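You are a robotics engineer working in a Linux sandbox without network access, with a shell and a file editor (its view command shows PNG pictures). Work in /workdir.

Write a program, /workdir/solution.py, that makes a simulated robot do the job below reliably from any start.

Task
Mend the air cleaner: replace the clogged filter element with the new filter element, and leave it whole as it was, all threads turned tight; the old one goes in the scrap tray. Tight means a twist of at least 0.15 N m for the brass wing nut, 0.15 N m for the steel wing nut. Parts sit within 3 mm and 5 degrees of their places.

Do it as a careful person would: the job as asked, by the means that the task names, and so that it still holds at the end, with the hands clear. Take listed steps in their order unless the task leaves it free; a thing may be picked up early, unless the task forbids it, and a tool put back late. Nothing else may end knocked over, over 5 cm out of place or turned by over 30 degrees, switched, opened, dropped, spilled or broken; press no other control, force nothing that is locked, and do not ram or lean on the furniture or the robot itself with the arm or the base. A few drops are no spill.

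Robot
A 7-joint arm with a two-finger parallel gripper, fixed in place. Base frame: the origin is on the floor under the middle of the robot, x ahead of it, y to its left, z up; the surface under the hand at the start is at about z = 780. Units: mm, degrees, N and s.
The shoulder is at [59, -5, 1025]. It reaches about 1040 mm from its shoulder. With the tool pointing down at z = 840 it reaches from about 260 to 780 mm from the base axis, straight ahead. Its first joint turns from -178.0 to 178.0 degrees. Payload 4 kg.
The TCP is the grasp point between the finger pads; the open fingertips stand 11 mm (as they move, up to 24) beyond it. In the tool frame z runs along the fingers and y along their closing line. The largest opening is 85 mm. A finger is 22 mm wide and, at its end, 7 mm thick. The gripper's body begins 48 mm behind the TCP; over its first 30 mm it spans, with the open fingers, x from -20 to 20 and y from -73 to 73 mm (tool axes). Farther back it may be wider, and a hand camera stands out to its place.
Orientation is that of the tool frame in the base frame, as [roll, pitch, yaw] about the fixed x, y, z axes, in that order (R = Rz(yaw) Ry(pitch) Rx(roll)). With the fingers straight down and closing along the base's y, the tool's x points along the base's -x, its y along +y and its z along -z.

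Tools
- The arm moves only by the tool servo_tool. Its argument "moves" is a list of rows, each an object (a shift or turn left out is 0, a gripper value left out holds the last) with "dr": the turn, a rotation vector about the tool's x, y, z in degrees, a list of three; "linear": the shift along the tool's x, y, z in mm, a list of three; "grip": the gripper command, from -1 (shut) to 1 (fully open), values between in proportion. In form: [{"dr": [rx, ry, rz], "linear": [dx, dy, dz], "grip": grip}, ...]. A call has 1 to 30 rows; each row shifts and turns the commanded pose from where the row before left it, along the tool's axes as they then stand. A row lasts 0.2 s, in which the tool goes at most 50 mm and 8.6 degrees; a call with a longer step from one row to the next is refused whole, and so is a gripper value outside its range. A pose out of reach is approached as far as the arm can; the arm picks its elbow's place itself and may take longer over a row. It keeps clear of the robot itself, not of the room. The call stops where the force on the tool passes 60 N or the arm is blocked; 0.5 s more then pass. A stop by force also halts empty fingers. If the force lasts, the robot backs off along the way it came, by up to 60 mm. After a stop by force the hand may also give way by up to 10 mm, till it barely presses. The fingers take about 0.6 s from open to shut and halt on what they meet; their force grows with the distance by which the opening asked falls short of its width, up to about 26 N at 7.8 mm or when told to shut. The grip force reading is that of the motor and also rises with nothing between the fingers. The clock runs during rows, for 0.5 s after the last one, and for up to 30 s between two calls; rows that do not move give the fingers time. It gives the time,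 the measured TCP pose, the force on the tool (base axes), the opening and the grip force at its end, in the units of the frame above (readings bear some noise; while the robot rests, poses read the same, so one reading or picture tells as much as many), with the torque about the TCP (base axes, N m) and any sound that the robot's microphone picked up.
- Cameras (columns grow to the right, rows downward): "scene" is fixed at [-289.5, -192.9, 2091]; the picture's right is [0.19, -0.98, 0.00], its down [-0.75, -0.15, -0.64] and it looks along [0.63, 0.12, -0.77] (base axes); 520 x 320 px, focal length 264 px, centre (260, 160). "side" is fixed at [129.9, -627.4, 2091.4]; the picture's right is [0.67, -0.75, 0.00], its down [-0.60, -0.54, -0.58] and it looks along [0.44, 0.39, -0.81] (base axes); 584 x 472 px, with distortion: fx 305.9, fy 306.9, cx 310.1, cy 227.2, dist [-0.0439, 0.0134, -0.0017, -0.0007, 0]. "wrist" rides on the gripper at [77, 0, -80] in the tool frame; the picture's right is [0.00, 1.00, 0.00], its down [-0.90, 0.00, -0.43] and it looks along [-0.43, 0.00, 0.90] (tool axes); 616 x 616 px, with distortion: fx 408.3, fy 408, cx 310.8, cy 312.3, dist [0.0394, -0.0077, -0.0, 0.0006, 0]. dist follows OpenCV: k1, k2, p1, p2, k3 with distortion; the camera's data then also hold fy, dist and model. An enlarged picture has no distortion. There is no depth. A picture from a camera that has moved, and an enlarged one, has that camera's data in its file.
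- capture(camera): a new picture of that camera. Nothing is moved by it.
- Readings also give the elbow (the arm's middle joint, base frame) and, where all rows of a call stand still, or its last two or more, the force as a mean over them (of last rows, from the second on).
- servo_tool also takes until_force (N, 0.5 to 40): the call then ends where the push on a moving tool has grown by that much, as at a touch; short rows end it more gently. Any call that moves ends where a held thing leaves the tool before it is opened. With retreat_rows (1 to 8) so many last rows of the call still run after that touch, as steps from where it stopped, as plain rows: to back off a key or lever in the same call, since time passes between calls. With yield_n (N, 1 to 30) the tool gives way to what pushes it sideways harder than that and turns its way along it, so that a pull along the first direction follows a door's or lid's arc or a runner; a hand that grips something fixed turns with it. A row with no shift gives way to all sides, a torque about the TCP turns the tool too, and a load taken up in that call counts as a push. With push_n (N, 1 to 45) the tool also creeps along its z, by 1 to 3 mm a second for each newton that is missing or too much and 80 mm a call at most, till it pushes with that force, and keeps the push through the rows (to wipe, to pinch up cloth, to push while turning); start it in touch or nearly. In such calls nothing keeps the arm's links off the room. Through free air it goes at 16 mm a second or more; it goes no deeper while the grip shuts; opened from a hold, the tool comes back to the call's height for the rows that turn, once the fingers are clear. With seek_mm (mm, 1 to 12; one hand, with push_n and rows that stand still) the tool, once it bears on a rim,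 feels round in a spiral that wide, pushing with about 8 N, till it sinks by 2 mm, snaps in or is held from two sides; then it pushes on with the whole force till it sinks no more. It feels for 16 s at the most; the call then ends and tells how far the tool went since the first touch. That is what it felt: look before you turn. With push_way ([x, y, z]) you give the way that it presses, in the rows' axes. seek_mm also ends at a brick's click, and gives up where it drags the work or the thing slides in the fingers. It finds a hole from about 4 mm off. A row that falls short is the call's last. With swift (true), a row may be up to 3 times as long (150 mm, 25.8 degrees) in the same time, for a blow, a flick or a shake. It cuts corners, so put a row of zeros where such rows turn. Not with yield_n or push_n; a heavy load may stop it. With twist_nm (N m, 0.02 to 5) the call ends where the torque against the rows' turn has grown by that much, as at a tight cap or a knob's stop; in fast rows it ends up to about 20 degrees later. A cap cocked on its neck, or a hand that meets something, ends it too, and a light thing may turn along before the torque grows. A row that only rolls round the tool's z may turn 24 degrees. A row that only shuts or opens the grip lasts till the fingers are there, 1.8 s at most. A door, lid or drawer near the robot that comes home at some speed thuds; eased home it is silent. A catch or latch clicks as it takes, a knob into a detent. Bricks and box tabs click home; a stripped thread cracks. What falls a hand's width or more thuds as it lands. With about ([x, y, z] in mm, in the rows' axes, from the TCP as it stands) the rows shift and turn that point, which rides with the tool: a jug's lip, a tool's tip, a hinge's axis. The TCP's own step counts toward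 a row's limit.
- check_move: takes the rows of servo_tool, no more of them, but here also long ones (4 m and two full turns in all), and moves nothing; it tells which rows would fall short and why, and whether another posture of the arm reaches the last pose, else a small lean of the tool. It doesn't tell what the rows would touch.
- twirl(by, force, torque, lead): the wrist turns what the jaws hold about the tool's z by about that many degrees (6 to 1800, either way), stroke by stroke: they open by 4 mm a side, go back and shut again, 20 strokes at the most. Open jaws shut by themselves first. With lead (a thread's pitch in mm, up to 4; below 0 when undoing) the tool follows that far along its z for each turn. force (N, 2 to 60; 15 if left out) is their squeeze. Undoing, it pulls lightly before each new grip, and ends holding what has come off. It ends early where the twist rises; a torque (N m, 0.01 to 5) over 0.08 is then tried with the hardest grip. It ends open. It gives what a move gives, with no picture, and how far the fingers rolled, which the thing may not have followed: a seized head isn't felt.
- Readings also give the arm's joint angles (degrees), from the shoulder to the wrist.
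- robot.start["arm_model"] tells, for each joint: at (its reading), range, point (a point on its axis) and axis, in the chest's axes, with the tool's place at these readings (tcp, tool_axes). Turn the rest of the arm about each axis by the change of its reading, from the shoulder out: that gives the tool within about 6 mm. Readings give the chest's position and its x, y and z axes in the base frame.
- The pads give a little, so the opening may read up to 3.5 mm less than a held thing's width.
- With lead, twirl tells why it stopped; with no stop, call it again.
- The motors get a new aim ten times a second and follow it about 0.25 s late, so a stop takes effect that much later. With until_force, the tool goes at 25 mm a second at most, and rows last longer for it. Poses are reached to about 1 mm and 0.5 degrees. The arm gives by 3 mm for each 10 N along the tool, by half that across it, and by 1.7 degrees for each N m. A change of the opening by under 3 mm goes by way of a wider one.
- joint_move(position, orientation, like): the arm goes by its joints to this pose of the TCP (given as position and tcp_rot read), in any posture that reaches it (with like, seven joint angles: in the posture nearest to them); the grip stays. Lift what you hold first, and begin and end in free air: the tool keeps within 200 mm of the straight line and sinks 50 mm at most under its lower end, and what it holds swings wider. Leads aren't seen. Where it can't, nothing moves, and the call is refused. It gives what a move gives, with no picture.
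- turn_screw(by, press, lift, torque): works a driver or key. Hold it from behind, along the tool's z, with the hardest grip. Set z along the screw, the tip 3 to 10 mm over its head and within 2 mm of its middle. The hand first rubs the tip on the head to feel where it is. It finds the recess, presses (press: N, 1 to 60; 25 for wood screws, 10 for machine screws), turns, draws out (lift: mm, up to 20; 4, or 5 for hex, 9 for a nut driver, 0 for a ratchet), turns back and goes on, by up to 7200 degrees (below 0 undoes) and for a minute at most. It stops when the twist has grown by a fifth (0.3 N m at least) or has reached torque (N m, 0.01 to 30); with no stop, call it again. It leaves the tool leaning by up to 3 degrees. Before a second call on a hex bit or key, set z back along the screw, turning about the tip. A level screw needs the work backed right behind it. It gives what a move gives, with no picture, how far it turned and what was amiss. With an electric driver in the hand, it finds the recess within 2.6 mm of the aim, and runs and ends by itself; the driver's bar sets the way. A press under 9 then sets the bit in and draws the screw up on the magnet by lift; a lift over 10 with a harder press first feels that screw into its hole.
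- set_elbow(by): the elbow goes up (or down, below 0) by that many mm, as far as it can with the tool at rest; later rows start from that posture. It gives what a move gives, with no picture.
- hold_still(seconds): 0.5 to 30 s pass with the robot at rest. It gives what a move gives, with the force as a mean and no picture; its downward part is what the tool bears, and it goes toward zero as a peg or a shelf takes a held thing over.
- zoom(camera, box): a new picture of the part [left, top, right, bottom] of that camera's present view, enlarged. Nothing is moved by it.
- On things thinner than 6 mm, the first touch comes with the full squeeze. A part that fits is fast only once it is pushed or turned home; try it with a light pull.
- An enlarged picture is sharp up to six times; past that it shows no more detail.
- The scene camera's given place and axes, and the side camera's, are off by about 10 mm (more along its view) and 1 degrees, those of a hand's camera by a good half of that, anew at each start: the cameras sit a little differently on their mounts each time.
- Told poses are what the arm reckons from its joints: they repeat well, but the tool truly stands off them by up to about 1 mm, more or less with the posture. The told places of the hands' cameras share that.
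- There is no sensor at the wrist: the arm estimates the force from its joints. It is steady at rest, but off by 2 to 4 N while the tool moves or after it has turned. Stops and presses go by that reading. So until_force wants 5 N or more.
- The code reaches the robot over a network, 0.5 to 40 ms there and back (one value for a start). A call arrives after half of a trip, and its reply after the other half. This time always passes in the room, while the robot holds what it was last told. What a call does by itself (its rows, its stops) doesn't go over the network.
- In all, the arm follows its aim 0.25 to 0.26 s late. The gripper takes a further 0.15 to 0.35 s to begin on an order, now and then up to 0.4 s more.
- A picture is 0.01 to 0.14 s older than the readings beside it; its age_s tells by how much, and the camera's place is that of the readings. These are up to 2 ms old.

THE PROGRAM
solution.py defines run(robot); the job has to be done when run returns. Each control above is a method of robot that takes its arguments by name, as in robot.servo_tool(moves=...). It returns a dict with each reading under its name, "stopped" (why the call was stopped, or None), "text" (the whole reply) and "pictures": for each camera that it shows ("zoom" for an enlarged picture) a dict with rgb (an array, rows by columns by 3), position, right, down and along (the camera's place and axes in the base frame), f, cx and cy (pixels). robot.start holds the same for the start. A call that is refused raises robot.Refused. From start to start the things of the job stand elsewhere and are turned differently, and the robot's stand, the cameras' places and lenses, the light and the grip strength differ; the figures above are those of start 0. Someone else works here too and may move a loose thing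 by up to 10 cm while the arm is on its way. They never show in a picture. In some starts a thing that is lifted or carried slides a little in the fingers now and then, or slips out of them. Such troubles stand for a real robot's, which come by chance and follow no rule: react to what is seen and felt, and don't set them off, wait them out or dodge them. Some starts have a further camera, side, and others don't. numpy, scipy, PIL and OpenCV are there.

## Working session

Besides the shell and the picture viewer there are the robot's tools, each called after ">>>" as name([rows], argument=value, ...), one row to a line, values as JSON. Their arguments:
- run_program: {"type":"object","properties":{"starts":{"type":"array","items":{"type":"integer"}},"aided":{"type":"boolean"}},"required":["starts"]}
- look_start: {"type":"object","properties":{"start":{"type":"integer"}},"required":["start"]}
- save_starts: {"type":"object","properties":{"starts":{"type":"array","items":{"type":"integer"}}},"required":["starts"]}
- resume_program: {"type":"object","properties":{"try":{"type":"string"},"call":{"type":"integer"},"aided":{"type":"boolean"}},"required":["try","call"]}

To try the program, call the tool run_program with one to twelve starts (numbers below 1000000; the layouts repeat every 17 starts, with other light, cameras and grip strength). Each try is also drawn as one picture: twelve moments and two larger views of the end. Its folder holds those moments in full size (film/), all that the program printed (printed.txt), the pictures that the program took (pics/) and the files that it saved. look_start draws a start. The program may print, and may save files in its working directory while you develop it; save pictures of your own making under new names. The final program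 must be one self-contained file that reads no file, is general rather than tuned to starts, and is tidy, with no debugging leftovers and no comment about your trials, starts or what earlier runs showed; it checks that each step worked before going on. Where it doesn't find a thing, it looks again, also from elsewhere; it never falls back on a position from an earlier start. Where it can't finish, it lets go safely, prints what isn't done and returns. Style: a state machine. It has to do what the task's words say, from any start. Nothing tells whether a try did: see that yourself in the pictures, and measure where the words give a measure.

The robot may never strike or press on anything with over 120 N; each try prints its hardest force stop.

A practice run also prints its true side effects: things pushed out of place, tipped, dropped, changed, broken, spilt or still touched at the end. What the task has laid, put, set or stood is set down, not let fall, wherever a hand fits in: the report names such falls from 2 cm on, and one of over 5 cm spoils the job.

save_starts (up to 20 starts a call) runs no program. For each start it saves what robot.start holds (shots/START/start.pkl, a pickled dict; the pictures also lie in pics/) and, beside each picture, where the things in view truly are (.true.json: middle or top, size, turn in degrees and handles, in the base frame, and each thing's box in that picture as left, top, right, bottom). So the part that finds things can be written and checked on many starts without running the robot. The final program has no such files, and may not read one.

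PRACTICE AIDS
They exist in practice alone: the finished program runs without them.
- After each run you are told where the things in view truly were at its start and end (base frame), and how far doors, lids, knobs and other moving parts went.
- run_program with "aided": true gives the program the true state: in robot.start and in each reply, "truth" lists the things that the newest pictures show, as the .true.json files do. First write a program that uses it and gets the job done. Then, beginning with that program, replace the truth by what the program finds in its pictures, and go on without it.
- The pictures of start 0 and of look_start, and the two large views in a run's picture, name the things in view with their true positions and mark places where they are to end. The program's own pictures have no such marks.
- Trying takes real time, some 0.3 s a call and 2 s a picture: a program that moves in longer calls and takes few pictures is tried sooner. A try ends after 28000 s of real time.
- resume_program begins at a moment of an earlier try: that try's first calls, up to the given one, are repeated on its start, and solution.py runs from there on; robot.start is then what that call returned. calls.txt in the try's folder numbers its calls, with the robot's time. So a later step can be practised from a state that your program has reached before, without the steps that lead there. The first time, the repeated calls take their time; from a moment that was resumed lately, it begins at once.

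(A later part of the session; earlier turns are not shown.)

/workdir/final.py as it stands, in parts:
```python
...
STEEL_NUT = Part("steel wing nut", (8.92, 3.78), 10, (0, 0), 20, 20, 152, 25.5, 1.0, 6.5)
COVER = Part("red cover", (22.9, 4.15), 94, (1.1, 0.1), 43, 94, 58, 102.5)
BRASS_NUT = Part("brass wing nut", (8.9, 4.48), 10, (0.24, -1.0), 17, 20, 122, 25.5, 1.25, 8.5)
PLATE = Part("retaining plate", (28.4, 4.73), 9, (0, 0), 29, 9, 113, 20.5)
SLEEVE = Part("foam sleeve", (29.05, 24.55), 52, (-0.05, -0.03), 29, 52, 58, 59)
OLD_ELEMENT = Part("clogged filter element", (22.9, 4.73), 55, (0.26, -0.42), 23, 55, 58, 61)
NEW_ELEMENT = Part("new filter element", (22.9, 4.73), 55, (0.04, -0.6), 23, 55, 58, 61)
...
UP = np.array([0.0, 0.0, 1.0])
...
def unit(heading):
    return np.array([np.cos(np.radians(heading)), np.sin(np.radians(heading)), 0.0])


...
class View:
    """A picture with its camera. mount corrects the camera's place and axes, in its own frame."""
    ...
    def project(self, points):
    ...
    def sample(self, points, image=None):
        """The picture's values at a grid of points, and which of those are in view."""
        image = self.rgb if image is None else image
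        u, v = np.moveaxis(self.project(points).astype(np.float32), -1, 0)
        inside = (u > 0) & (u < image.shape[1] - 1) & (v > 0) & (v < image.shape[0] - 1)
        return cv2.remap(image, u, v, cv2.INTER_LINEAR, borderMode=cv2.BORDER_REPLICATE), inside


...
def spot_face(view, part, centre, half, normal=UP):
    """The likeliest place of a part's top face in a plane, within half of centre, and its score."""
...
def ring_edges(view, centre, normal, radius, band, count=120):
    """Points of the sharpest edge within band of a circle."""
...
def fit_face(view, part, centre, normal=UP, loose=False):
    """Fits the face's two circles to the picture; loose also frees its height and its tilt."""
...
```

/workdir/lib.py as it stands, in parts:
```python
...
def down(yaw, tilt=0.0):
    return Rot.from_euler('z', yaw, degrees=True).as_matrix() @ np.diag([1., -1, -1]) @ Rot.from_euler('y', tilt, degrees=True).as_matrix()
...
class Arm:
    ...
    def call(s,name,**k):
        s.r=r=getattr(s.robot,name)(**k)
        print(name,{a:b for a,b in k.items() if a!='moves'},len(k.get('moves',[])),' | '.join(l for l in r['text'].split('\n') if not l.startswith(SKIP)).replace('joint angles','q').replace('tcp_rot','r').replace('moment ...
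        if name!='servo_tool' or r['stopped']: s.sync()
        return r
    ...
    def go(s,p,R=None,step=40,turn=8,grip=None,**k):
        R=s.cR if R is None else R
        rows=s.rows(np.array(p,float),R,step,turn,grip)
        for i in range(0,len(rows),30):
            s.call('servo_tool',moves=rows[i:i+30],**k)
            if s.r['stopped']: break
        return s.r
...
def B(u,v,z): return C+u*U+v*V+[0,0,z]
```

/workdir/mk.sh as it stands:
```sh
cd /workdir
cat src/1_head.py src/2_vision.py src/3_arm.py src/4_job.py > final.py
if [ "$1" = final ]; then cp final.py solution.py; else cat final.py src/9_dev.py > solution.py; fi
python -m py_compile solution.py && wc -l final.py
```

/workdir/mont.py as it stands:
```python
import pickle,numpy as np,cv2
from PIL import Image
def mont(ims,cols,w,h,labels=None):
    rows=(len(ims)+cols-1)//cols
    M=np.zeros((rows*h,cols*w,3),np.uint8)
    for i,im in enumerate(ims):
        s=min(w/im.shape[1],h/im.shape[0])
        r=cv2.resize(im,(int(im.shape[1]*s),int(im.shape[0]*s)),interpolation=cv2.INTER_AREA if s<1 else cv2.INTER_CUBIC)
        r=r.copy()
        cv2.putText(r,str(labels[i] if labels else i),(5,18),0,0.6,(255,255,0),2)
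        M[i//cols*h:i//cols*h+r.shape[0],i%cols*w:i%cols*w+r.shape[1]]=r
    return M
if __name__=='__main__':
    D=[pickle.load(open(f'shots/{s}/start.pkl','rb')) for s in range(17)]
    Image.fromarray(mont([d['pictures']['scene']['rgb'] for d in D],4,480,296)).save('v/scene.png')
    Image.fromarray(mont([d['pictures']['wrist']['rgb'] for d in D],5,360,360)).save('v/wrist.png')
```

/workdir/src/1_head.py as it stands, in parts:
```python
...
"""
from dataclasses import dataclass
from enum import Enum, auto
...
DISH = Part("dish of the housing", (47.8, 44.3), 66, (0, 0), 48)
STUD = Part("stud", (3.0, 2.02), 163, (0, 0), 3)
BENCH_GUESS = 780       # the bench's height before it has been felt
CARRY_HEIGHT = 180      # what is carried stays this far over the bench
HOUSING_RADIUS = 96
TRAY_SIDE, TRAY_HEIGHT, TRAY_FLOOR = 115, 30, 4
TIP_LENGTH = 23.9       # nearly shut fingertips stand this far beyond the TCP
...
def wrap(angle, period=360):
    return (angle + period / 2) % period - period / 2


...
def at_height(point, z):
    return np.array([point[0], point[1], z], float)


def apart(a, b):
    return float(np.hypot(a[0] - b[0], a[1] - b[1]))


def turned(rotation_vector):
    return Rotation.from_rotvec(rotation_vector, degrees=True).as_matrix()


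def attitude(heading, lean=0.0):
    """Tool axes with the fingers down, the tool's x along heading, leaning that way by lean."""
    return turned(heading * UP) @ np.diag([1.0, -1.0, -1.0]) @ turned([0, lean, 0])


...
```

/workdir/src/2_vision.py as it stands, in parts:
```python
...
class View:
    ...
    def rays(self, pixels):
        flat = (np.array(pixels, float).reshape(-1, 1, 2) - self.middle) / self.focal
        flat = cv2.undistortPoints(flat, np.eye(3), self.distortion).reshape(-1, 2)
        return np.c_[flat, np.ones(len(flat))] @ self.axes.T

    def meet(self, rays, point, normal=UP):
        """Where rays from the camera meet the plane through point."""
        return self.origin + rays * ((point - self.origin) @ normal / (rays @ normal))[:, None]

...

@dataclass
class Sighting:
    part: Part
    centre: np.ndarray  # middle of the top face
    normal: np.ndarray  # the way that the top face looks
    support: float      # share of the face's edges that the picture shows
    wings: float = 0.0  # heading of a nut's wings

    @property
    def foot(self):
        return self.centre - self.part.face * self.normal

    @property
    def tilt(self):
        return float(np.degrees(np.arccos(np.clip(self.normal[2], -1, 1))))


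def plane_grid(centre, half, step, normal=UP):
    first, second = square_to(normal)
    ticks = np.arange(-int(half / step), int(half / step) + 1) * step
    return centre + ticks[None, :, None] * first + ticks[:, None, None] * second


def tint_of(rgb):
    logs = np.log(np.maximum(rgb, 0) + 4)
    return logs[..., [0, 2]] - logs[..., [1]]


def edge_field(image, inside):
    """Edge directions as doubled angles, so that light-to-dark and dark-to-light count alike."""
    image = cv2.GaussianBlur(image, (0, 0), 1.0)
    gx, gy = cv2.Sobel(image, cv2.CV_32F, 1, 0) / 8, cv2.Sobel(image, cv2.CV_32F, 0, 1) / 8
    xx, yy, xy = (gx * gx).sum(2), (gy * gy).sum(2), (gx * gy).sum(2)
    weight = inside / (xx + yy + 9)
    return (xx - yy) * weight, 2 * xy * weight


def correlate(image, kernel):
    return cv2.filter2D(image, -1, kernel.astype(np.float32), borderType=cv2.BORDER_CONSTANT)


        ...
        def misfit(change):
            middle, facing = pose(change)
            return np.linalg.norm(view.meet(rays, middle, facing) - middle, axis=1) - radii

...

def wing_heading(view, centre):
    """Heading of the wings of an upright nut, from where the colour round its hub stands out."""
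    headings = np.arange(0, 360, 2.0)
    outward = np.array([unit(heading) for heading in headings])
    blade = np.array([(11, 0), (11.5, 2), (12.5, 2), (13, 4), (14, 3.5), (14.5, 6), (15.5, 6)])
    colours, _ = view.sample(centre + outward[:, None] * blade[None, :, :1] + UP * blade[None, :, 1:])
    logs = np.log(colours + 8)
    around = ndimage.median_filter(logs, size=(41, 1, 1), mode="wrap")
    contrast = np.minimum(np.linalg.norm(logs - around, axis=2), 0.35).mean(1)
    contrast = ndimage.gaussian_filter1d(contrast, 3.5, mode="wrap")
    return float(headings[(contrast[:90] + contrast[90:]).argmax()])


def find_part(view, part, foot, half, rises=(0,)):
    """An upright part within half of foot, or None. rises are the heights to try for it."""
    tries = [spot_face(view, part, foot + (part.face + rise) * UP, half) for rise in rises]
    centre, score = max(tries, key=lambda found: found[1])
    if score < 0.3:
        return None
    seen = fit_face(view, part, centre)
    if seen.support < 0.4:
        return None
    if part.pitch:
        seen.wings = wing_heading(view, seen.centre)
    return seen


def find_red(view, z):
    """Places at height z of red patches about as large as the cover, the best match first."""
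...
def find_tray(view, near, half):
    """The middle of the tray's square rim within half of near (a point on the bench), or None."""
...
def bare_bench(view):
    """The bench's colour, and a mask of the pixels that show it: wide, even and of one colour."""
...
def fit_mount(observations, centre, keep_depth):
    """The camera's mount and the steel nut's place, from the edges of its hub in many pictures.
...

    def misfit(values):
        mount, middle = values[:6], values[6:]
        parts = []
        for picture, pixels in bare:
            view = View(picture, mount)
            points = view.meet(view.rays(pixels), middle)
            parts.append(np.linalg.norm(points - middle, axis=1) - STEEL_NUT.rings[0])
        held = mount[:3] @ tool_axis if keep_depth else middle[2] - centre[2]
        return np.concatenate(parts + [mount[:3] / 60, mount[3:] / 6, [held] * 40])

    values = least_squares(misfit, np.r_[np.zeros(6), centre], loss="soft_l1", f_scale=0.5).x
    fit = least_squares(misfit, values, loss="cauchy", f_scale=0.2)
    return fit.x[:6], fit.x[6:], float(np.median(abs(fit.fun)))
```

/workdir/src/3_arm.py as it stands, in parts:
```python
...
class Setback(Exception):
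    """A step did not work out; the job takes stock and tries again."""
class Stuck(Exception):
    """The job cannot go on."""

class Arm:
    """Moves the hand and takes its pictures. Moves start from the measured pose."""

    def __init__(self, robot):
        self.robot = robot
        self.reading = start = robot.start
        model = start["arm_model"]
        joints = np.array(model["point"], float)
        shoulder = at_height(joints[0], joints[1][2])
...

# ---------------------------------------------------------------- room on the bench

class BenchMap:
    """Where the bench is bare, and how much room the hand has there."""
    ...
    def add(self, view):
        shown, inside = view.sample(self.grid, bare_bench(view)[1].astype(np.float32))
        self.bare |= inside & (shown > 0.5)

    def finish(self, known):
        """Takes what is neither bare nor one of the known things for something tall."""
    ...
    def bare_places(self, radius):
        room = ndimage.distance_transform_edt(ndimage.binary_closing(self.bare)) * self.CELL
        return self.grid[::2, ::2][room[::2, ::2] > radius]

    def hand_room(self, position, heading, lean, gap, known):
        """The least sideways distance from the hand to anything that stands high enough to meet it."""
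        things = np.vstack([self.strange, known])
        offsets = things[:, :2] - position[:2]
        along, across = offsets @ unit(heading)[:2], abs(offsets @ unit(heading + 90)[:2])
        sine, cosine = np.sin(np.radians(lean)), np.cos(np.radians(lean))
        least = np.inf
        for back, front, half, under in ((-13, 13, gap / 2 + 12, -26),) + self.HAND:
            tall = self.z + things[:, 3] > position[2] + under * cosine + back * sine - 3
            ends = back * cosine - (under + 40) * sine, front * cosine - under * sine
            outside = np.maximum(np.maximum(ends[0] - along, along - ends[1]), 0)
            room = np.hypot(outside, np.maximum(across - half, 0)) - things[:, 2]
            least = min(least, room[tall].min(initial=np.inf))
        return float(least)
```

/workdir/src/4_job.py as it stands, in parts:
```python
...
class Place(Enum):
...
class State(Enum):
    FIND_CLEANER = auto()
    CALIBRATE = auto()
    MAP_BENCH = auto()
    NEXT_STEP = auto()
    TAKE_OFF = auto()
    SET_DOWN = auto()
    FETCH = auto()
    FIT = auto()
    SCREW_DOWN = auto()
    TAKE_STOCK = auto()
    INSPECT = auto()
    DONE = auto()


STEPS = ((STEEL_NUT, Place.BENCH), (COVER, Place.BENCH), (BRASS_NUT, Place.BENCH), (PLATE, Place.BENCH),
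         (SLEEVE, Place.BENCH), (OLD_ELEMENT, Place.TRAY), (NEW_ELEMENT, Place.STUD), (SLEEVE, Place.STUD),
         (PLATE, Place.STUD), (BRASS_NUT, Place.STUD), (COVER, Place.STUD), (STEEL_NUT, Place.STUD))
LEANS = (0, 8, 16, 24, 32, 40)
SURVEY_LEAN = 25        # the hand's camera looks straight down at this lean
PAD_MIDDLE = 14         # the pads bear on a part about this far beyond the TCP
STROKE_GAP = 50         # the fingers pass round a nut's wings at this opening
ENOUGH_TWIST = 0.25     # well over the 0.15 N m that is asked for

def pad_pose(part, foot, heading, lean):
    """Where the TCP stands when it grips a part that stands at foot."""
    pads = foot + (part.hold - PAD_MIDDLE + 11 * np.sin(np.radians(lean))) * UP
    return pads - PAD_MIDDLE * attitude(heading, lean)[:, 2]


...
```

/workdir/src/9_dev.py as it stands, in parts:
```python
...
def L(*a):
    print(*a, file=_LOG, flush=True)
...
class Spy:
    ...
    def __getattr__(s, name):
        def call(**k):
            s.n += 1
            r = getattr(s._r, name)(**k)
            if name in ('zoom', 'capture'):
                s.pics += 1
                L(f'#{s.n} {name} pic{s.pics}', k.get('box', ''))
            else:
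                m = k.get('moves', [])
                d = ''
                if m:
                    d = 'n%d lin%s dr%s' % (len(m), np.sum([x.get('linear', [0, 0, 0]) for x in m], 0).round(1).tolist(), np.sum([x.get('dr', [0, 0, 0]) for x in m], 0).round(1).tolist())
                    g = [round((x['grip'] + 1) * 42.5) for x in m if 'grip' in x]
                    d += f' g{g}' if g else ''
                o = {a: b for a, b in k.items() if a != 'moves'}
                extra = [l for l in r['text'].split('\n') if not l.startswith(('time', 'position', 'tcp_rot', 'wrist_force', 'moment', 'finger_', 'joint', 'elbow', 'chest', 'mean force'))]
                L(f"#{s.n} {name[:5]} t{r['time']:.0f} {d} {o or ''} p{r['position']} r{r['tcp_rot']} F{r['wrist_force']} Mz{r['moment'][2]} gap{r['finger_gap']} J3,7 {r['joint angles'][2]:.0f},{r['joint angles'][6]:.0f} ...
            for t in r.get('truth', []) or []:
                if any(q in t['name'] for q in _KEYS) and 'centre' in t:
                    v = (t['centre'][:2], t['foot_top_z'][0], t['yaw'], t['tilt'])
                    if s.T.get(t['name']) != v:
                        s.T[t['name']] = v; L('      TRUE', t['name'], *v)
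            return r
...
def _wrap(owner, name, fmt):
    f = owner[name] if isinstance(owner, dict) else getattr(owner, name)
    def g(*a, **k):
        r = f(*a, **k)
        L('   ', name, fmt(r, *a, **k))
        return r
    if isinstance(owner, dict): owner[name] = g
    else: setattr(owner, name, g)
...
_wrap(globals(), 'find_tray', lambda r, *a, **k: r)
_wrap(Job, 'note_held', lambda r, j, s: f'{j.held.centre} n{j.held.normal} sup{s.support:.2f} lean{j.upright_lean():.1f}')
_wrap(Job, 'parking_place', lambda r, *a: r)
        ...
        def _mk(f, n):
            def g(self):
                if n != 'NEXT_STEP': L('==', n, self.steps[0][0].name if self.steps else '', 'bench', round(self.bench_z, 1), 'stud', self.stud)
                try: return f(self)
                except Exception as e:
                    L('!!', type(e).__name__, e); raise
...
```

View /workdir/v/m.png

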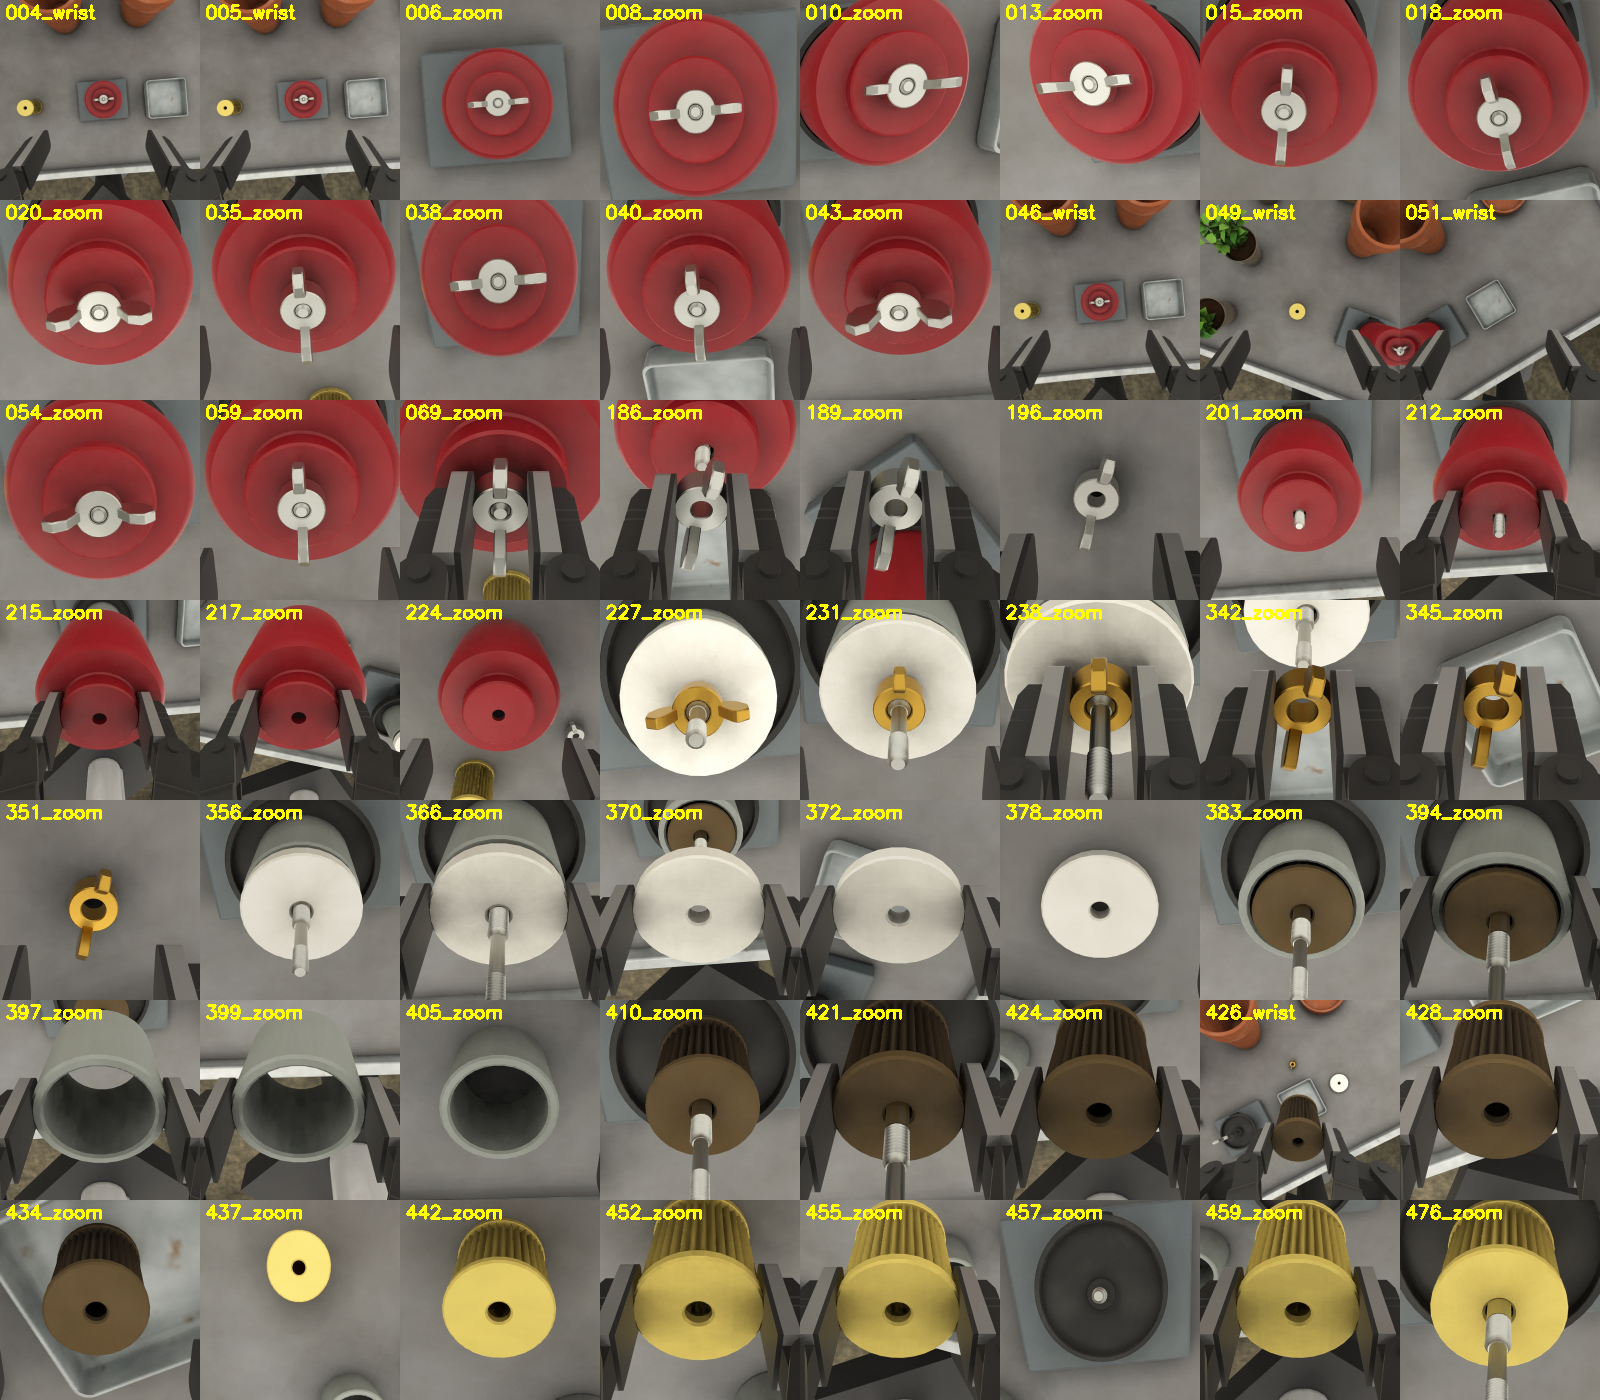

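```bash
cd /workdir; cat > off.py <<'E'
import json,glob,pickle,numpy as np
from PIL import Image
from mont import mont
from final import *
np.set_printoptions(precision=2,suppress=True,linewidth=190)
def load(run,idx):
    f=[x for x in glob.glob(f'runs/{run}*/pics/{idx:03d}_*.png') if 'scene' not in x and 'side' not in x][0]
    d=json.load(open(f[:-4]+'.json')); d={k:(np.array(v) if isinstance(v,list) else v) for k,v in d.items()}
    d['rgb']=np.array(Image.open(f).convert('RGB')); return d
def toolpose(run,pic,start):
    d=pickle.load(open(f'shots/{start}/start.pkl','rb')); w=d['pictures']['wrist']
    R0=Rotation.from_euler('xyz',d['tcp_rot'],degrees=True).as_matrix()
    A=lambda p: np.array([p['right'],p['down'],p['along']]).T
    R=A(pic)@A(w).T@R0
    return pic['position']-R@((w['position']-d['position'])@R0),R
def show(ims,cols=5,w=300,labels=None):
    Image.fromarray(mont([np.clip(i,0,255).astype(np.uint8) for i in ims],cols,w,w,labels)).save('v/m.png')
E
cat > t4.py <<'E'
from off import *
M=np.array([ 3.3 , -0.55, -2.15,  0.69, -0.21,  0.14]); W=np.array([1.04,1.01,.95])
seq=[(STEEL_NUT,15.7,[69,186,189]),(COVER,9.8,[212,215,217]),(BRASS_NUT,15.7,[238,342,345]),(PLATE,12.2,[366,370,372]),(SLEEVE,6.3,[394,397,399]),(OLD_ELEMENT,6.7,[421,424,428]),(NEW_ELEMENT,5.7,[452,455,459]),(SLEEVE,7.2,[493,496,501]),(PLATE,11.9,[531,534,538])]
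ims=[]
for part,z,ids in seq:
    for i in ids:
        pic=load('015',i); p,R=toolpose('015',pic,0); v=View(pic,M,W)
        c=p+R@[0,0,z]; n=-R[:,2]
        c,sc=spot_face(v,part,c,5,n)
        a=fit_face(v,part,c,n); b=fit_face(v,part,a.centre,n,loose=True)
        rr=[np.median(np.linalg.norm(ring_edges(v,a.centre,n,r,0.6)-a.centre,axis=1)) for r in part.rings]
        print(part.name[:8],i,'%.2f'%sc,(a.centre-p)@R,'%.2f'%a.support,np.array(rr),'| loose',(b.centre-p)@R,np.degrees(b.normal@R)[:2],'%.2f'%b.support)
        if i==ids[1]:
            im=pic['rgb'].copy()
            for r in part.rings:
                for u in v.project(ring_edges(v,a.centre,n,r,0.6)): cv2.circle(im,tuple(int(x) for x in u),2,(0,255,0),-1)
            ims.append(im)
for i,part,z in ((54,STEEL_NUT,942.2),(227,BRASS_NUT,912.2),(20,STEEL_NUT,942.2)):
    v=View(load('015',i),M,W); c=np.array([354.55,-354.7,z])
    t=np.arange(-25,25,.1); g=c+t[None,:,None]*unit(45)-t[:,None,None]*UP
    im,_=v.sample(g); im=im.copy(); im[::50,::5]=(0,0,255); im[::5,::50]=(0,0,255); ims.append(im)
show(ims,4,400)
E
python t4.py
```

```text
steel wi 69 0.77 [-1.09 -0.83 15.7 ] 0.64 [8.64 3.77] | loose [-3.93 -0.95 19.3 ] [1.38 0.08] 0.76
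steel wi 186 0.67 [-0.46 -0.79 15.7 ] 0.69 [8.64 3.78] | loose [-3.18 -0.9  19.1 ] [2.48 0.21] 0.82
steel wi 189 0.68 [-0.48 -0.81 15.7 ] 0.71 [8.66 3.77] | loose [-3.05 -0.9  18.98] [1.27 0.28] 0.82
red cove 212 0.33 [-1.36 -0.83  9.8 ] 0.47 [22.8   3.78] | loose [-1.82 -0.86 10.57] [-0.03  0.04] 0.58
red cove 215 0.55 [-2.1  -0.87  9.8 ] 0.56 [22.73  4.15] | loose [-2.58 -0.88 10.43] [3.79 1.37] 0.75
red cove 217 0.63 [-2.09 -0.84  9.8 ] 0.57 [22.85  4.15] | loose [-2.79 -0.88 10.69] [ 4.15 -0.03] 0.76
brass wi 238 0.54 [-0.14 -0.99 15.7 ] 0.55 [8.76 4.65] | loose [-0.56 -1.04 16.18] [ 0.79 -1.74] 0.53
brass wi 342 0.67 [-0.45 -0.78 15.7 ] 0.56 [8.88 4.6 ] | loose [-1.57 -0.9  17.02] [ 2.71 -0.61] 0.62
brass wi 345 0.68 [-0.6  -0.65 15.7 ] 0.60 [8.85 4.55] | loose [-1.23 -0.7  16.47] [1.45 1.33] 0.60
retainin 366 0.63 [-1.53 -0.82 12.2 ] 0.70 [28.27  4.82] | loose [-2.93 -0.91 14.05] [ 1.45 -0.12] 0.69
retainin 370 0.87 [-1.58 -0.83 12.2 ] 0.90 [28.27  4.72] | loose [-2.07 -0.85 12.79] [ 0.25 -0.11] 0.87
retainin 372 0.84 [-1.55 -0.83 12.2 ] 0.88 [28.27  4.72] | loose [-2.15 -0.86 12.92] [ 0.39 -0.06] 0.85
foam sle 394 0.67 [-1.43 -0.95  6.3 ] 0.55 [28.97 24.55] | loose [-2.86 -1.31  8.12] [ 1.11 -0.82] 0.56
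foam sle 397 0.72 [-1.36 -0.89  6.3 ] 0.60 [29.   24.47] | loose [-3.91 -0.99  9.56] [ 2.53 -0.47] 0.60
foam sle 399 0.71 [-1.39 -0.9   6.3 ] 0.52 [29.02 24.46] | loose [-3.99 -0.96  9.64] [2.61 0.07] 0.56
clogged  421 0.50 [-1.75 -0.79  6.7 ] 0.68 [22.85  4.83] | loose [-2.22 -0.77  7.27] [0.56 0.36] 0.72
clogged  424 0.77 [-1.77 -0.78  6.7 ] 0.90 [22.87  4.72] | loose [-2.18 -0.79  7.17] [0.42 0.23] 0.93
clogged  428 0.80 [-1.77 -0.79  6.7 ] 0.88 [22.88  4.72] | loose [-2.19 -0.79  7.19] [0.43 0.26] 0.91
new filt 452 0.87 [-0.53 -0.81  5.7 ] 0.87 [22.67  4.69] | loose [-1.15 -0.83  6.39] [-0.18 -0.15] 0.89
new filt 455 0.80 [-0.48 -0.82  5.7 ] 0.78 [22.66  4.69] | loose [-1.28 -0.85  6.59] [-0.03 -0.13] 0.82
new filt 459 0.81 [-0.48 -0.81  5.7 ] 0.83 [22.69  4.69] | loose [-1.17 -0.84  6.44] [-0.12 -0.17] 0.84
foam sle 493 0.78 [-1.88 -0.86  7.2 ] 0.62 [28.98 24.45] | loose [-4.41 -0.88 10.4 ] [2.31 0.45] 0.63
foam sle 496 0.71 [-1.86 -0.73  7.2 ] 0.52 [28.97 24.4 ] | loose [-4.38 -0.96 10.43] [ 2.45 -0.07] 0.53
foam sle 501 0.72 [-1.87 -0.86  7.2 ] 0.62 [28.99 24.45] | loose [-4.33 -1.   10.32] [ 2.27 -0.8 ] 0.58
retainin 531 0.93 [-0.83 -0.81 11.9 ] 0.90 [28.3   4.71] | loose [-1.3  -0.83 12.48] [0.32 0.07] 0.90
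retainin 534 0.86 [-0.77 -0.84 11.9 ] 0.86 [28.28  4.72] | loose [-1.41 -0.86 12.68] [0.49 0.09] 0.82
retainin 538 0.87 [-0.8  -0.81 11.9 ] 0.90 [28.28  4.72] | loose [-1.3  -0.83 12.52] [0.34 0.1 ] 0.88
```

View /workdir/v/m.png

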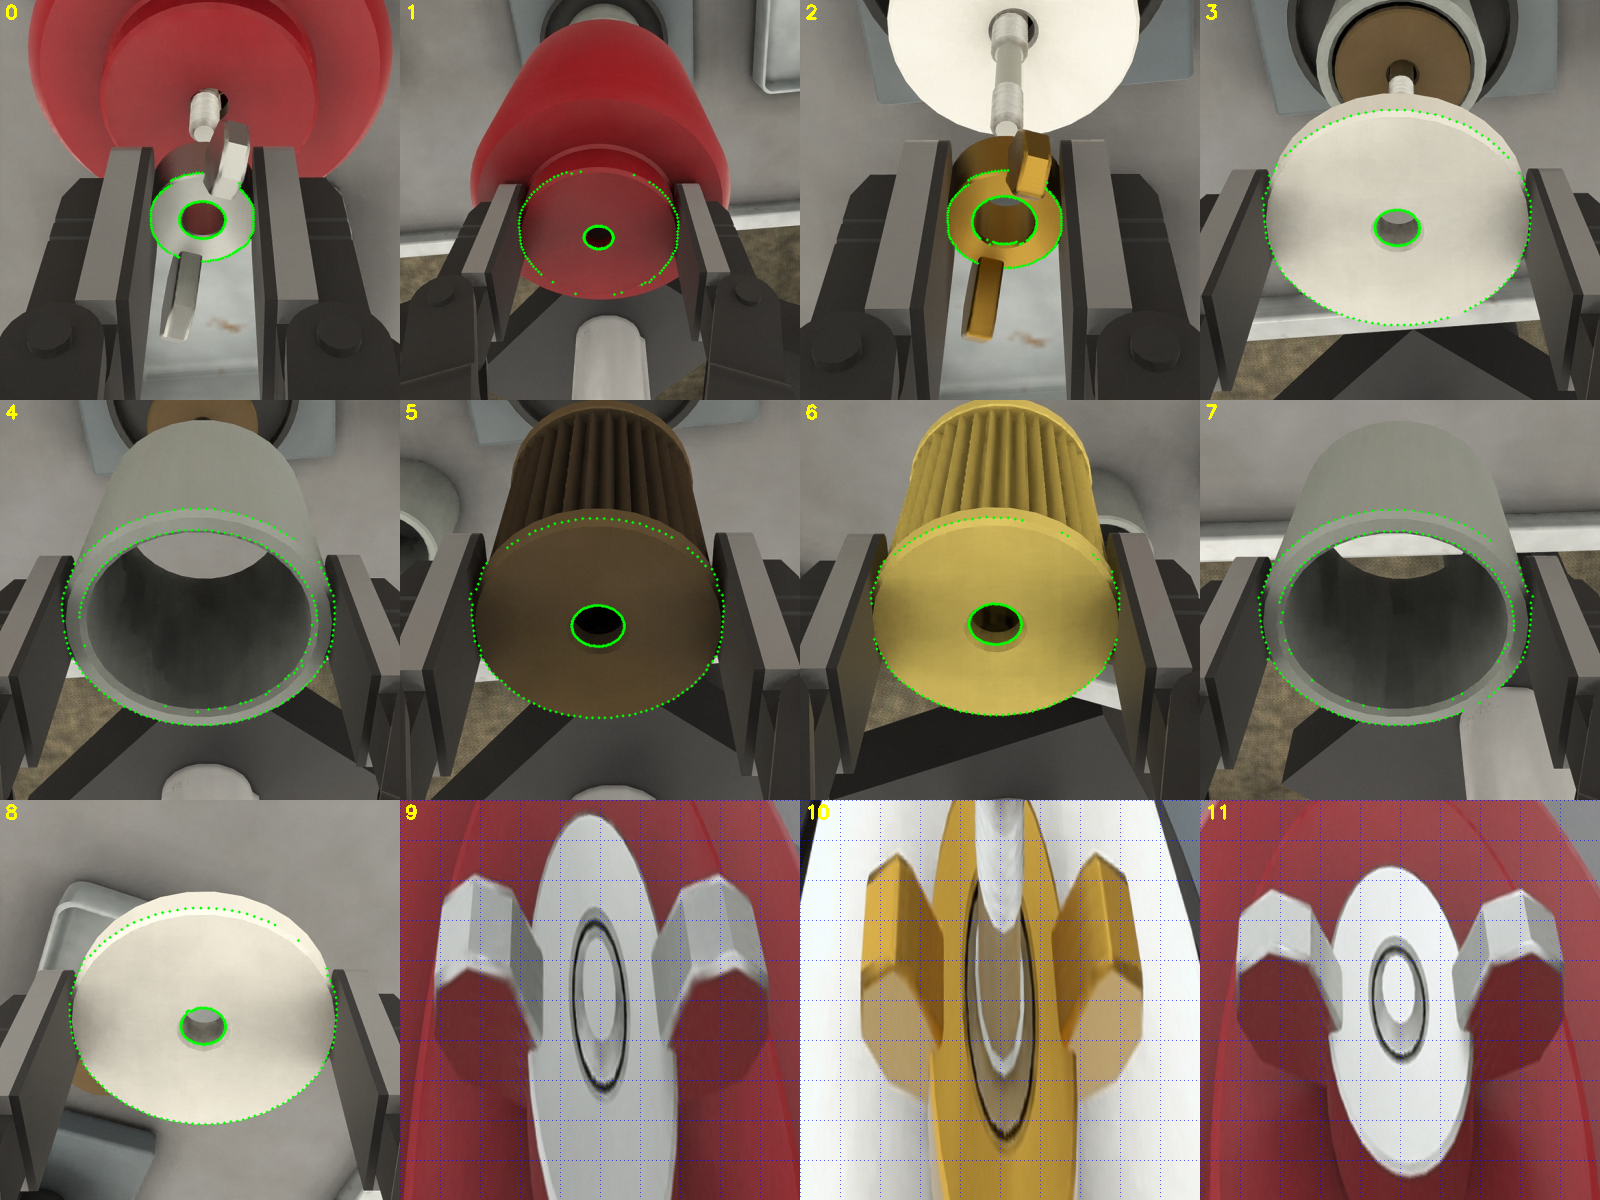

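```bash
cd /workdir; cat > e1.py <<'E'
import io,contextlib
def run(robot):
    with contextlib.redirect_stdout(io.StringIO()):
        a=Arm(robot)
        R=down(-50,0); P=B(0,0,1050)
        a.call('joint_move',position=P.tolist(),orientation=Rot.from_matrix(R).as_euler('xyz',degrees=True).tolist(),like=[-50,20,0,80,0,60,0])
    def err(t): print(t,(a.p-a.cp).round(1),Rot.from_matrix(a.cR.T@a.R).as_rotvec(degrees=True).round(1),a.r['time'])
    a.cp,a.cR=P,R; err('jm')
    for k in ({'moves':[{'dr':[0,0,12],'linear':[0.1,0,0.05]},{'dr':[0,0,-12],'linear':[0,0,0]}]},{'moves':[{'dr':[0,0,12]},{'dr':[0,0,-12]}],'about':[0,1,0]}):
        try: a.r=robot.servo_tool(**k); print('ok')
        except robot.Refused as e: print('refused',e)
    for p,h in ((B(0,-77,1000),-50),(B(0,0,1000),-50),(B(0,0,990),-50),(B(0,0,1050),-50),(B(200,-100,1000),-20),(B(200,-100,950),-20),(B(0,0,1000),-50),(B(0,0,1000),40),(B(0,0,990),40),(B(0,0,1000),-140),(B(0,0,990),-140),(B(-200,100,1000),-90),(B(0,0,1000),-50)):
        with contextlib.redirect_stdout(io.StringIO()): a.go(p,down(h))
        err('go')
    for i in range(3):
        a.r=robot.hold_still(seconds=0.5); err('still')
    a.r=robot.servo_tool(moves=[{'dr':[0,0,12]}]*3+[{'grip':0.0}]); print(a.r['text'])
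E
cat lib.py e1.py > solution.py
```

```text
(no output)
```

>>> run_program(starts=[0], aided=true)

```text
start 0: the program ran to its end; ended at 39 s after 20 calls; force stops 0; side effects: none; picture: runs/016_start0/film.png
truly, at the start (base frame, mm): new filter element middle [504.0, -196.0, 807.0], turned -98.0 degrees; red cover middle [354.0, -353.0, 885.0], turned -135.0 degrees; steel wing nut middle [354.0, -353.0, 942.0], turned -135.0 degrees; air scrap top [212.0, -481.0, 784.0], turned -135.0 degrees; pot of mint middle [585.0, 14.0, 871.0], turned -129.0 degrees; air cleaner housing middle [354.0, -353.0, 861.0], turned -135.0 degrees
truly, at the end (base frame, mm): new filter element middle [504.0, -196.0, 807.0], turned -98.0 degrees; red cover middle [354.0, -353.0, 885.0], turned -135.0 degrees; steel wing nut middle [354.0, -353.0, 942.0], turned -135.0 degrees; air scrap top [212.0, -481.0, 784.0], turned -135.0 degrees; air cleaner housing middle [354.0, -353.0, 861.0], turned -135.0 degrees; scrap tray middle [212.0, -481.0, 795.0], turned -135.0 degrees; clay plant pot middle [615.0, -474.0, 850.0], turned -135.0 degrees; clay plant pot middle [453.0, -636.0, 850.0], turned -135.0 degrees
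jm [ 0.  -0.2  0. ] [-0.  -0.1 -0.1] 8.7
ok
ok
go [-0.7  0.4  0.2] [ 0.1 -0.1  0.3] 11.7
go [ 0.5  0.1 -1. ] [ 0.  -0.4  0.3] 12.6
go [ 0.5 -0.1  0. ] [ 0.1 -0.2  0.3] 13.4
go [0.1 0.  0.3] [ 0.1 -0.1  0.3] 14.5
go [ 0.5  0.8 -0.1] [-0.1  0.2  0. ] 16.2
go [ 0.5 -0.1 -0.5] [0.1 0.1 0.1] 17.1
go [-0.1 -0.3  0.1] [0.1 0.  0. ] 18.9
go [-0.1  0.   0.3] [-0.  0.  0.] 21.8
go [-0.1 -0.1 -0.6] [-0.  -0.   0.2] 22.6
go [ 0.4  0.3 -1.1] [-0.  -0.   0.1] 27.8
go [ 0.5 -0.1 -1.4] [-0.  -0.   0.1] 28.5
go [-0.1  0.4 -0.8] [-0.1  0.  -0.1] 30.7
go [ 0.3  0.8 -0.9] [-0.1  0.1 -0.1] 32.7
still [ 0.2  0.3 -1. ] [-0.1 -0.   0. ] 33.7
still [ 0.3  0.3 -0.9] [-0.1 -0.   0. ] 34.8
still [ 0.2  0.3 -1. ] [-0.1 -0.   0. ] 35.8
time: 38.6
position: [353.9, -353.5, 998.7]
tcp_rot: [180.0, 0.0, -86.2]
wrist_force: [5.5, -4.4, 2.1]
moment: [0.45, 0.44, 0.31]
finger_gap: 42.3
finger_force: 0.1
joint angles: [-45.5, 22.7, 7.3, 86.8, -3.0, 70.6, -33.1]
elbow: [171.1, -120.0, 1413.0]
joints allow a turn about the tool's z of: [190.0, -270.0]
chest position: [0.1, -0.1, 1024.8]
chest axes: [[1.0, 0.0, 0.0], [0.0, 1.0, 0.0], [0.0, 0.0, 1.0]]
```

```bash
cd /workdir/src
python - <<'E'
s=open('3_arm.py').read()
a=s.index('class Arm:'); b=s.index('# ---------------------------------------------------------------- room on')
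new='''@dataclass
class Pose:
    position: np.ndarray
    heading: float
    lean: float = 0.0

    @property
    def axes(self):
        return attitude(self.heading, self.lean)

    def raised(self, rise):
        return Pose(self.position + rise * UP, self.heading, self.lean)

    def at(self, z):
        return Pose(at_height(self.position, z), self.heading, self.lean)


class Arm:
    """Moves the hand and takes its pictures.

    position and axes are measured, aim is what the arm was last told. Positions are those of
    the point midway between the pads, which lies at middle in the tool frame.
    """

    def __init__(self, robot):
        self.robot = robot
        start = robot.start
        self.middle = np.zeros(3)
        self.mount = np.zeros(6)
        self.white = np.ones(3)
        self.note(start)
        self.aim = self.measured()
        model = start["arm_model"]
        joints = np.array(model["point"], float)
        shoulder = at_height(joints[0], joints[1][2])
        self.shoulder = np.array(start["chest position"]) + shoulder @ np.array(start["chest axes"])
        self.span = np.linalg.norm(joints[3] - joints[1]) + np.linalg.norm(joints[5] - joints[3]) - 13
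        self.hand_length = np.linalg.norm(model["tcp"] - joints[5])
        self.lens = start["pictures"]["wrist"]
        self.camera_place = (self.lens["position"] - self.position) @ self.axes
        self.camera_axes = self.axes.T @ View(self.lens).axes

    def note(self, reading):
        self.axes = Rotation.from_euler("xyz", reading["tcp_rot"], degrees=True).as_matrix()
        self.position = np.array(reading["position"]) + self.axes @ self.middle
        self.gap, self.moment, self.stopped = reading["finger_gap"], reading["moment"], reading["stopped"]

    def measured(self):
        heading = np.degrees(np.arctan2(self.axes[0, 1], -self.axes[1, 1]))
        return Pose(self.position, float(heading), float(np.degrees(np.arcsin(self.axes[2, 0]))))

    def centre_on(self, point):
        """Takes the point, which the shut fingers hold, to lie midway between the pads."""
        shift = np.array([0, (point - self.position) @ self.axes[:, 1], 0])
        self.middle = self.middle + shift
        self.position = self.position + self.axes @ shift
        self.aim = Pose(self.aim.position + self.aim.axes @ shift, self.aim.heading, self.aim.lean)

    # ---- reach

    def bearing(self, point):
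        """The direction from the shoulder to a point. The wrist is mid-range at that heading."""
        return float(np.degrees(np.arctan2(point[1] - self.shoulder[1], point[0] - self.shoulder[0])))

    def excess(self, pose):
        """By how much a pose lies too far out; zero or less where the arm reaches it."""
        wrist = pose.position - self.hand_length * pose.axes[:, 2] - self.shoulder
        return float(np.hypot(*wrist[:2]) - np.sqrt(max(self.span ** 2 - wrist[2] ** 2, 0)))

    def within_reach(self, pose):
        inward = max(self.excess(pose), 0) * unit(self.bearing(pose.position))
        return Pose(pose.position - inward, pose.heading, pose.lean)

    # ---- moves

    def swing_to(self, pose):
        """Goes to a pose by the joints, into a posture with the elbow up."""
        angles = Rotation.from_matrix(pose.axes).as_euler("xyz", degrees=True)
        self.note(self.robot.joint_move(position=(pose.position - pose.axes @ self.middle).tolist(),
                                        orientation=angles.tolist(),
                                        like=[self.bearing(pose.position), 20, 0, 80, 0, 60, 0]))
        self.aim = self.measured() if self.stopped else pose

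    def move(self, goal, step=35.0, gap=None, **options):
        """A straight move, after setting the gap if one is given; tells whether it ran to its end.

        The hand turns the way that keeps the wrist off its stops.
        """
        start = self.aim
        shift, tip = goal.position - start.position, goal.lean - start.lean
        before, after = self.bearing(start.position), self.bearing(goal.position)
        turn = wrap(after - before) + wrap(goal.heading - after) - wrap(start.heading - before)
        distance = np.linalg.norm(shift)
        turn_step = 12.0 if abs(tip) < 1e-6 and abs(start.lean) < 1e-6 and distance < 10 else 7.5
        count = int(np.ceil(max(distance / step, np.hypot(turn, tip) / turn_step - 0.05, 1)))

        def part_way(share):
            return Pose(start.position + share * shift, start.heading + share * turn, start.lean + share * tip)

        poses = [part_way(share) for share in np.linspace(0, 1, count + 1)]
        rows = [] if gap is None else [self.grip_row(gap)]
        for here, there in zip(poses, poses[1:]):
            linear = there.position - here.position - (there.axes - here.axes) @ self.middle
            roll = Rotation.from_matrix(here.axes.T @ there.axes).as_rotvec(degrees=True)
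            rows.append({"linear": (linear @ here.axes).round(4).tolist(), "dr": roll.round(4).tolist()})
        self.aim = poses[-1]
        for first in range(0, len(rows), 30):
            self.note(self.robot.servo_tool(moves=rows[first:first + 30], **options))
            if self.stopped:
                now = self.measured()
                if distance > abs(turn):
                    self.aim = part_way((now.position - start.position) @ shift / distance ** 2)
                elif turn:
                    self.aim = part_way(0.5 + wrap(now.heading - start.heading - turn / 2) / turn)
                return False
        return True

    def go(self, goal, **options):
        """A move through free air. What it falls short by refines the reckoning of the aim."""
        if not self.move(goal, **options):
            raise Setback(f"a move was stopped: {self.stopped}")
        off = self.position - self.aim.position
        if np.linalg.norm(off) > 8:
            self.aim = self.measured()
            raise Setback("the hand did not get to its goal")
        trust = 0.15 if np.linalg.norm(off) < 2 else 0.8
        self.aim = Pose(self.aim.position + trust * off, self.aim.heading, self.aim.lean)

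    def settle(self, goal):
        """Corrects the hand's place sideways, if it is further off than the joints' friction leaves it."""
        for _ in range(2):
            off = at_height(self.position - goal.position, 0)
            if np.linalg.norm(off) < 0.75:
                return
            self.aim = Pose(self.aim.position + 0.6 * off, self.aim.heading, self.aim.lean)
            self.move(goal)

    def feel_down(self, z, force=8.0, step=4.0):
        """Lowers the hand to z at most; tells whether it met something on the way."""
        return not self.move(self.aim.at(z), step=step, until_force=force)

    @staticmethod
    def grip_row(gap):
        return {"grip": float(np.clip(gap / 42.5 - 1, -1, 1))}

    def set_gap(self, gap):
        self.note(self.robot.servo_tool(moves=[self.grip_row(gap)]))

    # ---- senses

    def twist(self):
        """The torque about the vertical, as a mean of a few readings at rest."""
        readings = []
        for _ in range(4):
            self.note(self.robot.hold_still(seconds=0.5))
            readings.append(self.moment[2])
        return float(np.mean(readings))

    def look(self, centre=None, half=0.0):
        """A view from the hand's camera: whole, or enlarged to show half round centre."""
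        box = None if centre is None else self.frame(centre, half)
        if box:
            picture = self.robot.zoom(camera="wrist", box=box)["pictures"]["zoom"]
        else:
            picture = self.robot.capture(camera="wrist")["pictures"]["wrist"]
        self.axes = View(picture).axes @ self.camera_axes.T
        self.position = picture["position"] + self.axes @ (self.middle - self.camera_place)
        return View(picture, self.mount, self.white)

    def frame(self, centre, half):
        """The box of the camera's present view that shows half round centre; None if that is most of it."""
        told = dict(zip(("right", "down", "along"), (self.axes @ self.camera_axes).T))
        told["position"] = self.position + self.axes @ (self.camera_place - self.middle)
        expected = View({**self.lens, **told}, self.mount)
        size = np.array(expected.rgb.shape[1::-1])
        rim = expected.project(centre + half * np.array([unit(angle) for angle in range(0, 360, 30)]))
        reach = max(np.ptp(rim, axis=0).max() / 2 + 4, size.min() / 12)
        if reach > 0.42 * size.min():
            return None
        middle = np.clip((rim.min(0) + rim.max(0)) / 2, reach, size - reach)
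        return [int(value) for value in (*(middle - reach), *(middle + reach))]


'''
s=s[:a]+new+s[b:]
s=s.replace('''    def hand_room(self, position, heading, lean, gap, known):
        """The least sideways distance from the hand to anything that stands high enough to meet it."""
''','''    def hand_room(self, pose, gap, known):
        """The least sideways distance from the hand to anything that stands high enough to meet it."""
        position, heading, lean = pose.position, pose.heading, pose.lean
''')
open('3_arm.py','w').write(s)

s=open('2_vision.py').read()
a=s.index('def wing_heading'); b=s.index('def find_part')
s=s[:a]+'''def wing_heading(view, part, centre):
    """Heading of the wings of an upright nut: where the colour round its hub stands out most."""
    headings = np.arange(0, 360, 2.0)
    outward = np.array([unit(heading) for heading in headings])
    ridge = np.array([(10.5, 4.5), (11.5, 6.5), (12.5, 8), (13.5, 9), (14.5, 9), (15.5, 8.5), (16, 7.5)])
    colours, _ = view.sample(centre + outward[:, None] * ridge[None, :, :1] + UP * ridge[None, :, 1:])
    tints = tint_of(colours)
    features = tints if any(part.tint) else np.dstack([tints, np.log(colours[..., 1] + 8)])
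    contrast = np.linalg.norm(features - np.median(features, axis=0), axis=2)
    contrast = ndimage.gaussian_filter1d(np.minimum(contrast, 0.6).mean(1), 3.5, mode="wrap")
    return float(headings[(contrast[:90] + contrast[90:]).argmax()])


'''+s[b:]
s=s.replace("wing_heading(view, seen.centre)","wing_heading(view, part, seen.centre)")
s=s.replace("if seen.support < 0.4:","if seen.support < 0.3:")
a=s.index('    def misfit(values):')
s=s[:a]+'''    def misfit(values):
        mount, middle, radius = values[:6], values[6:9], values[9]
        parts = []
        for picture, pixels in bare:
            view = View(picture, mount)
            parts.append(np.linalg.norm(view.meet(view.rays(pixels), middle) - middle, axis=1) - radius)
        held = mount[:3] @ tool_axis if keep_depth else middle[2] - centre[2]
        return np.concatenate(parts + [mount[:3] / 60, mount[3:] / 6, [held] * 40])

    values = np.r_[np.zeros(6), centre, STEEL_NUT.rings[0]]
    values = least_squares(misfit, values, loss="soft_l1", f_scale=0.5).x
    fit = least_squares(misfit, values, loss="cauchy", f_scale=0.2)
    return fit.x[:6], fit.x[6:9], float(np.median(abs(fit.fun)))


'''
open('2_vision.py','w').write(s)

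s=open('4_job.py').read()
a=s.index('def pad_pose')
s=s[:a]+'''def pad_pose(part, foot, heading, lean=0.0):
    """The hand's pose when it grips a part that stands at foot."""
    pads = foot + (part.hold - PAD_MIDDLE + 11 * np.sin(np.radians(lean))) * UP
    return Pose(pads - PAD_MIDDLE * attitude(heading, lean)[:, 2], heading, lean)


def open_gap(part):
    return min(part.width + 18, 85)


class Job:
    def __init__(self, robot):
        self.robot = robot
        self.arm = Arm(robot)
        self.steps = list(STEPS)
        self.bench_z = BENCH_GUESS
        self.bench = None
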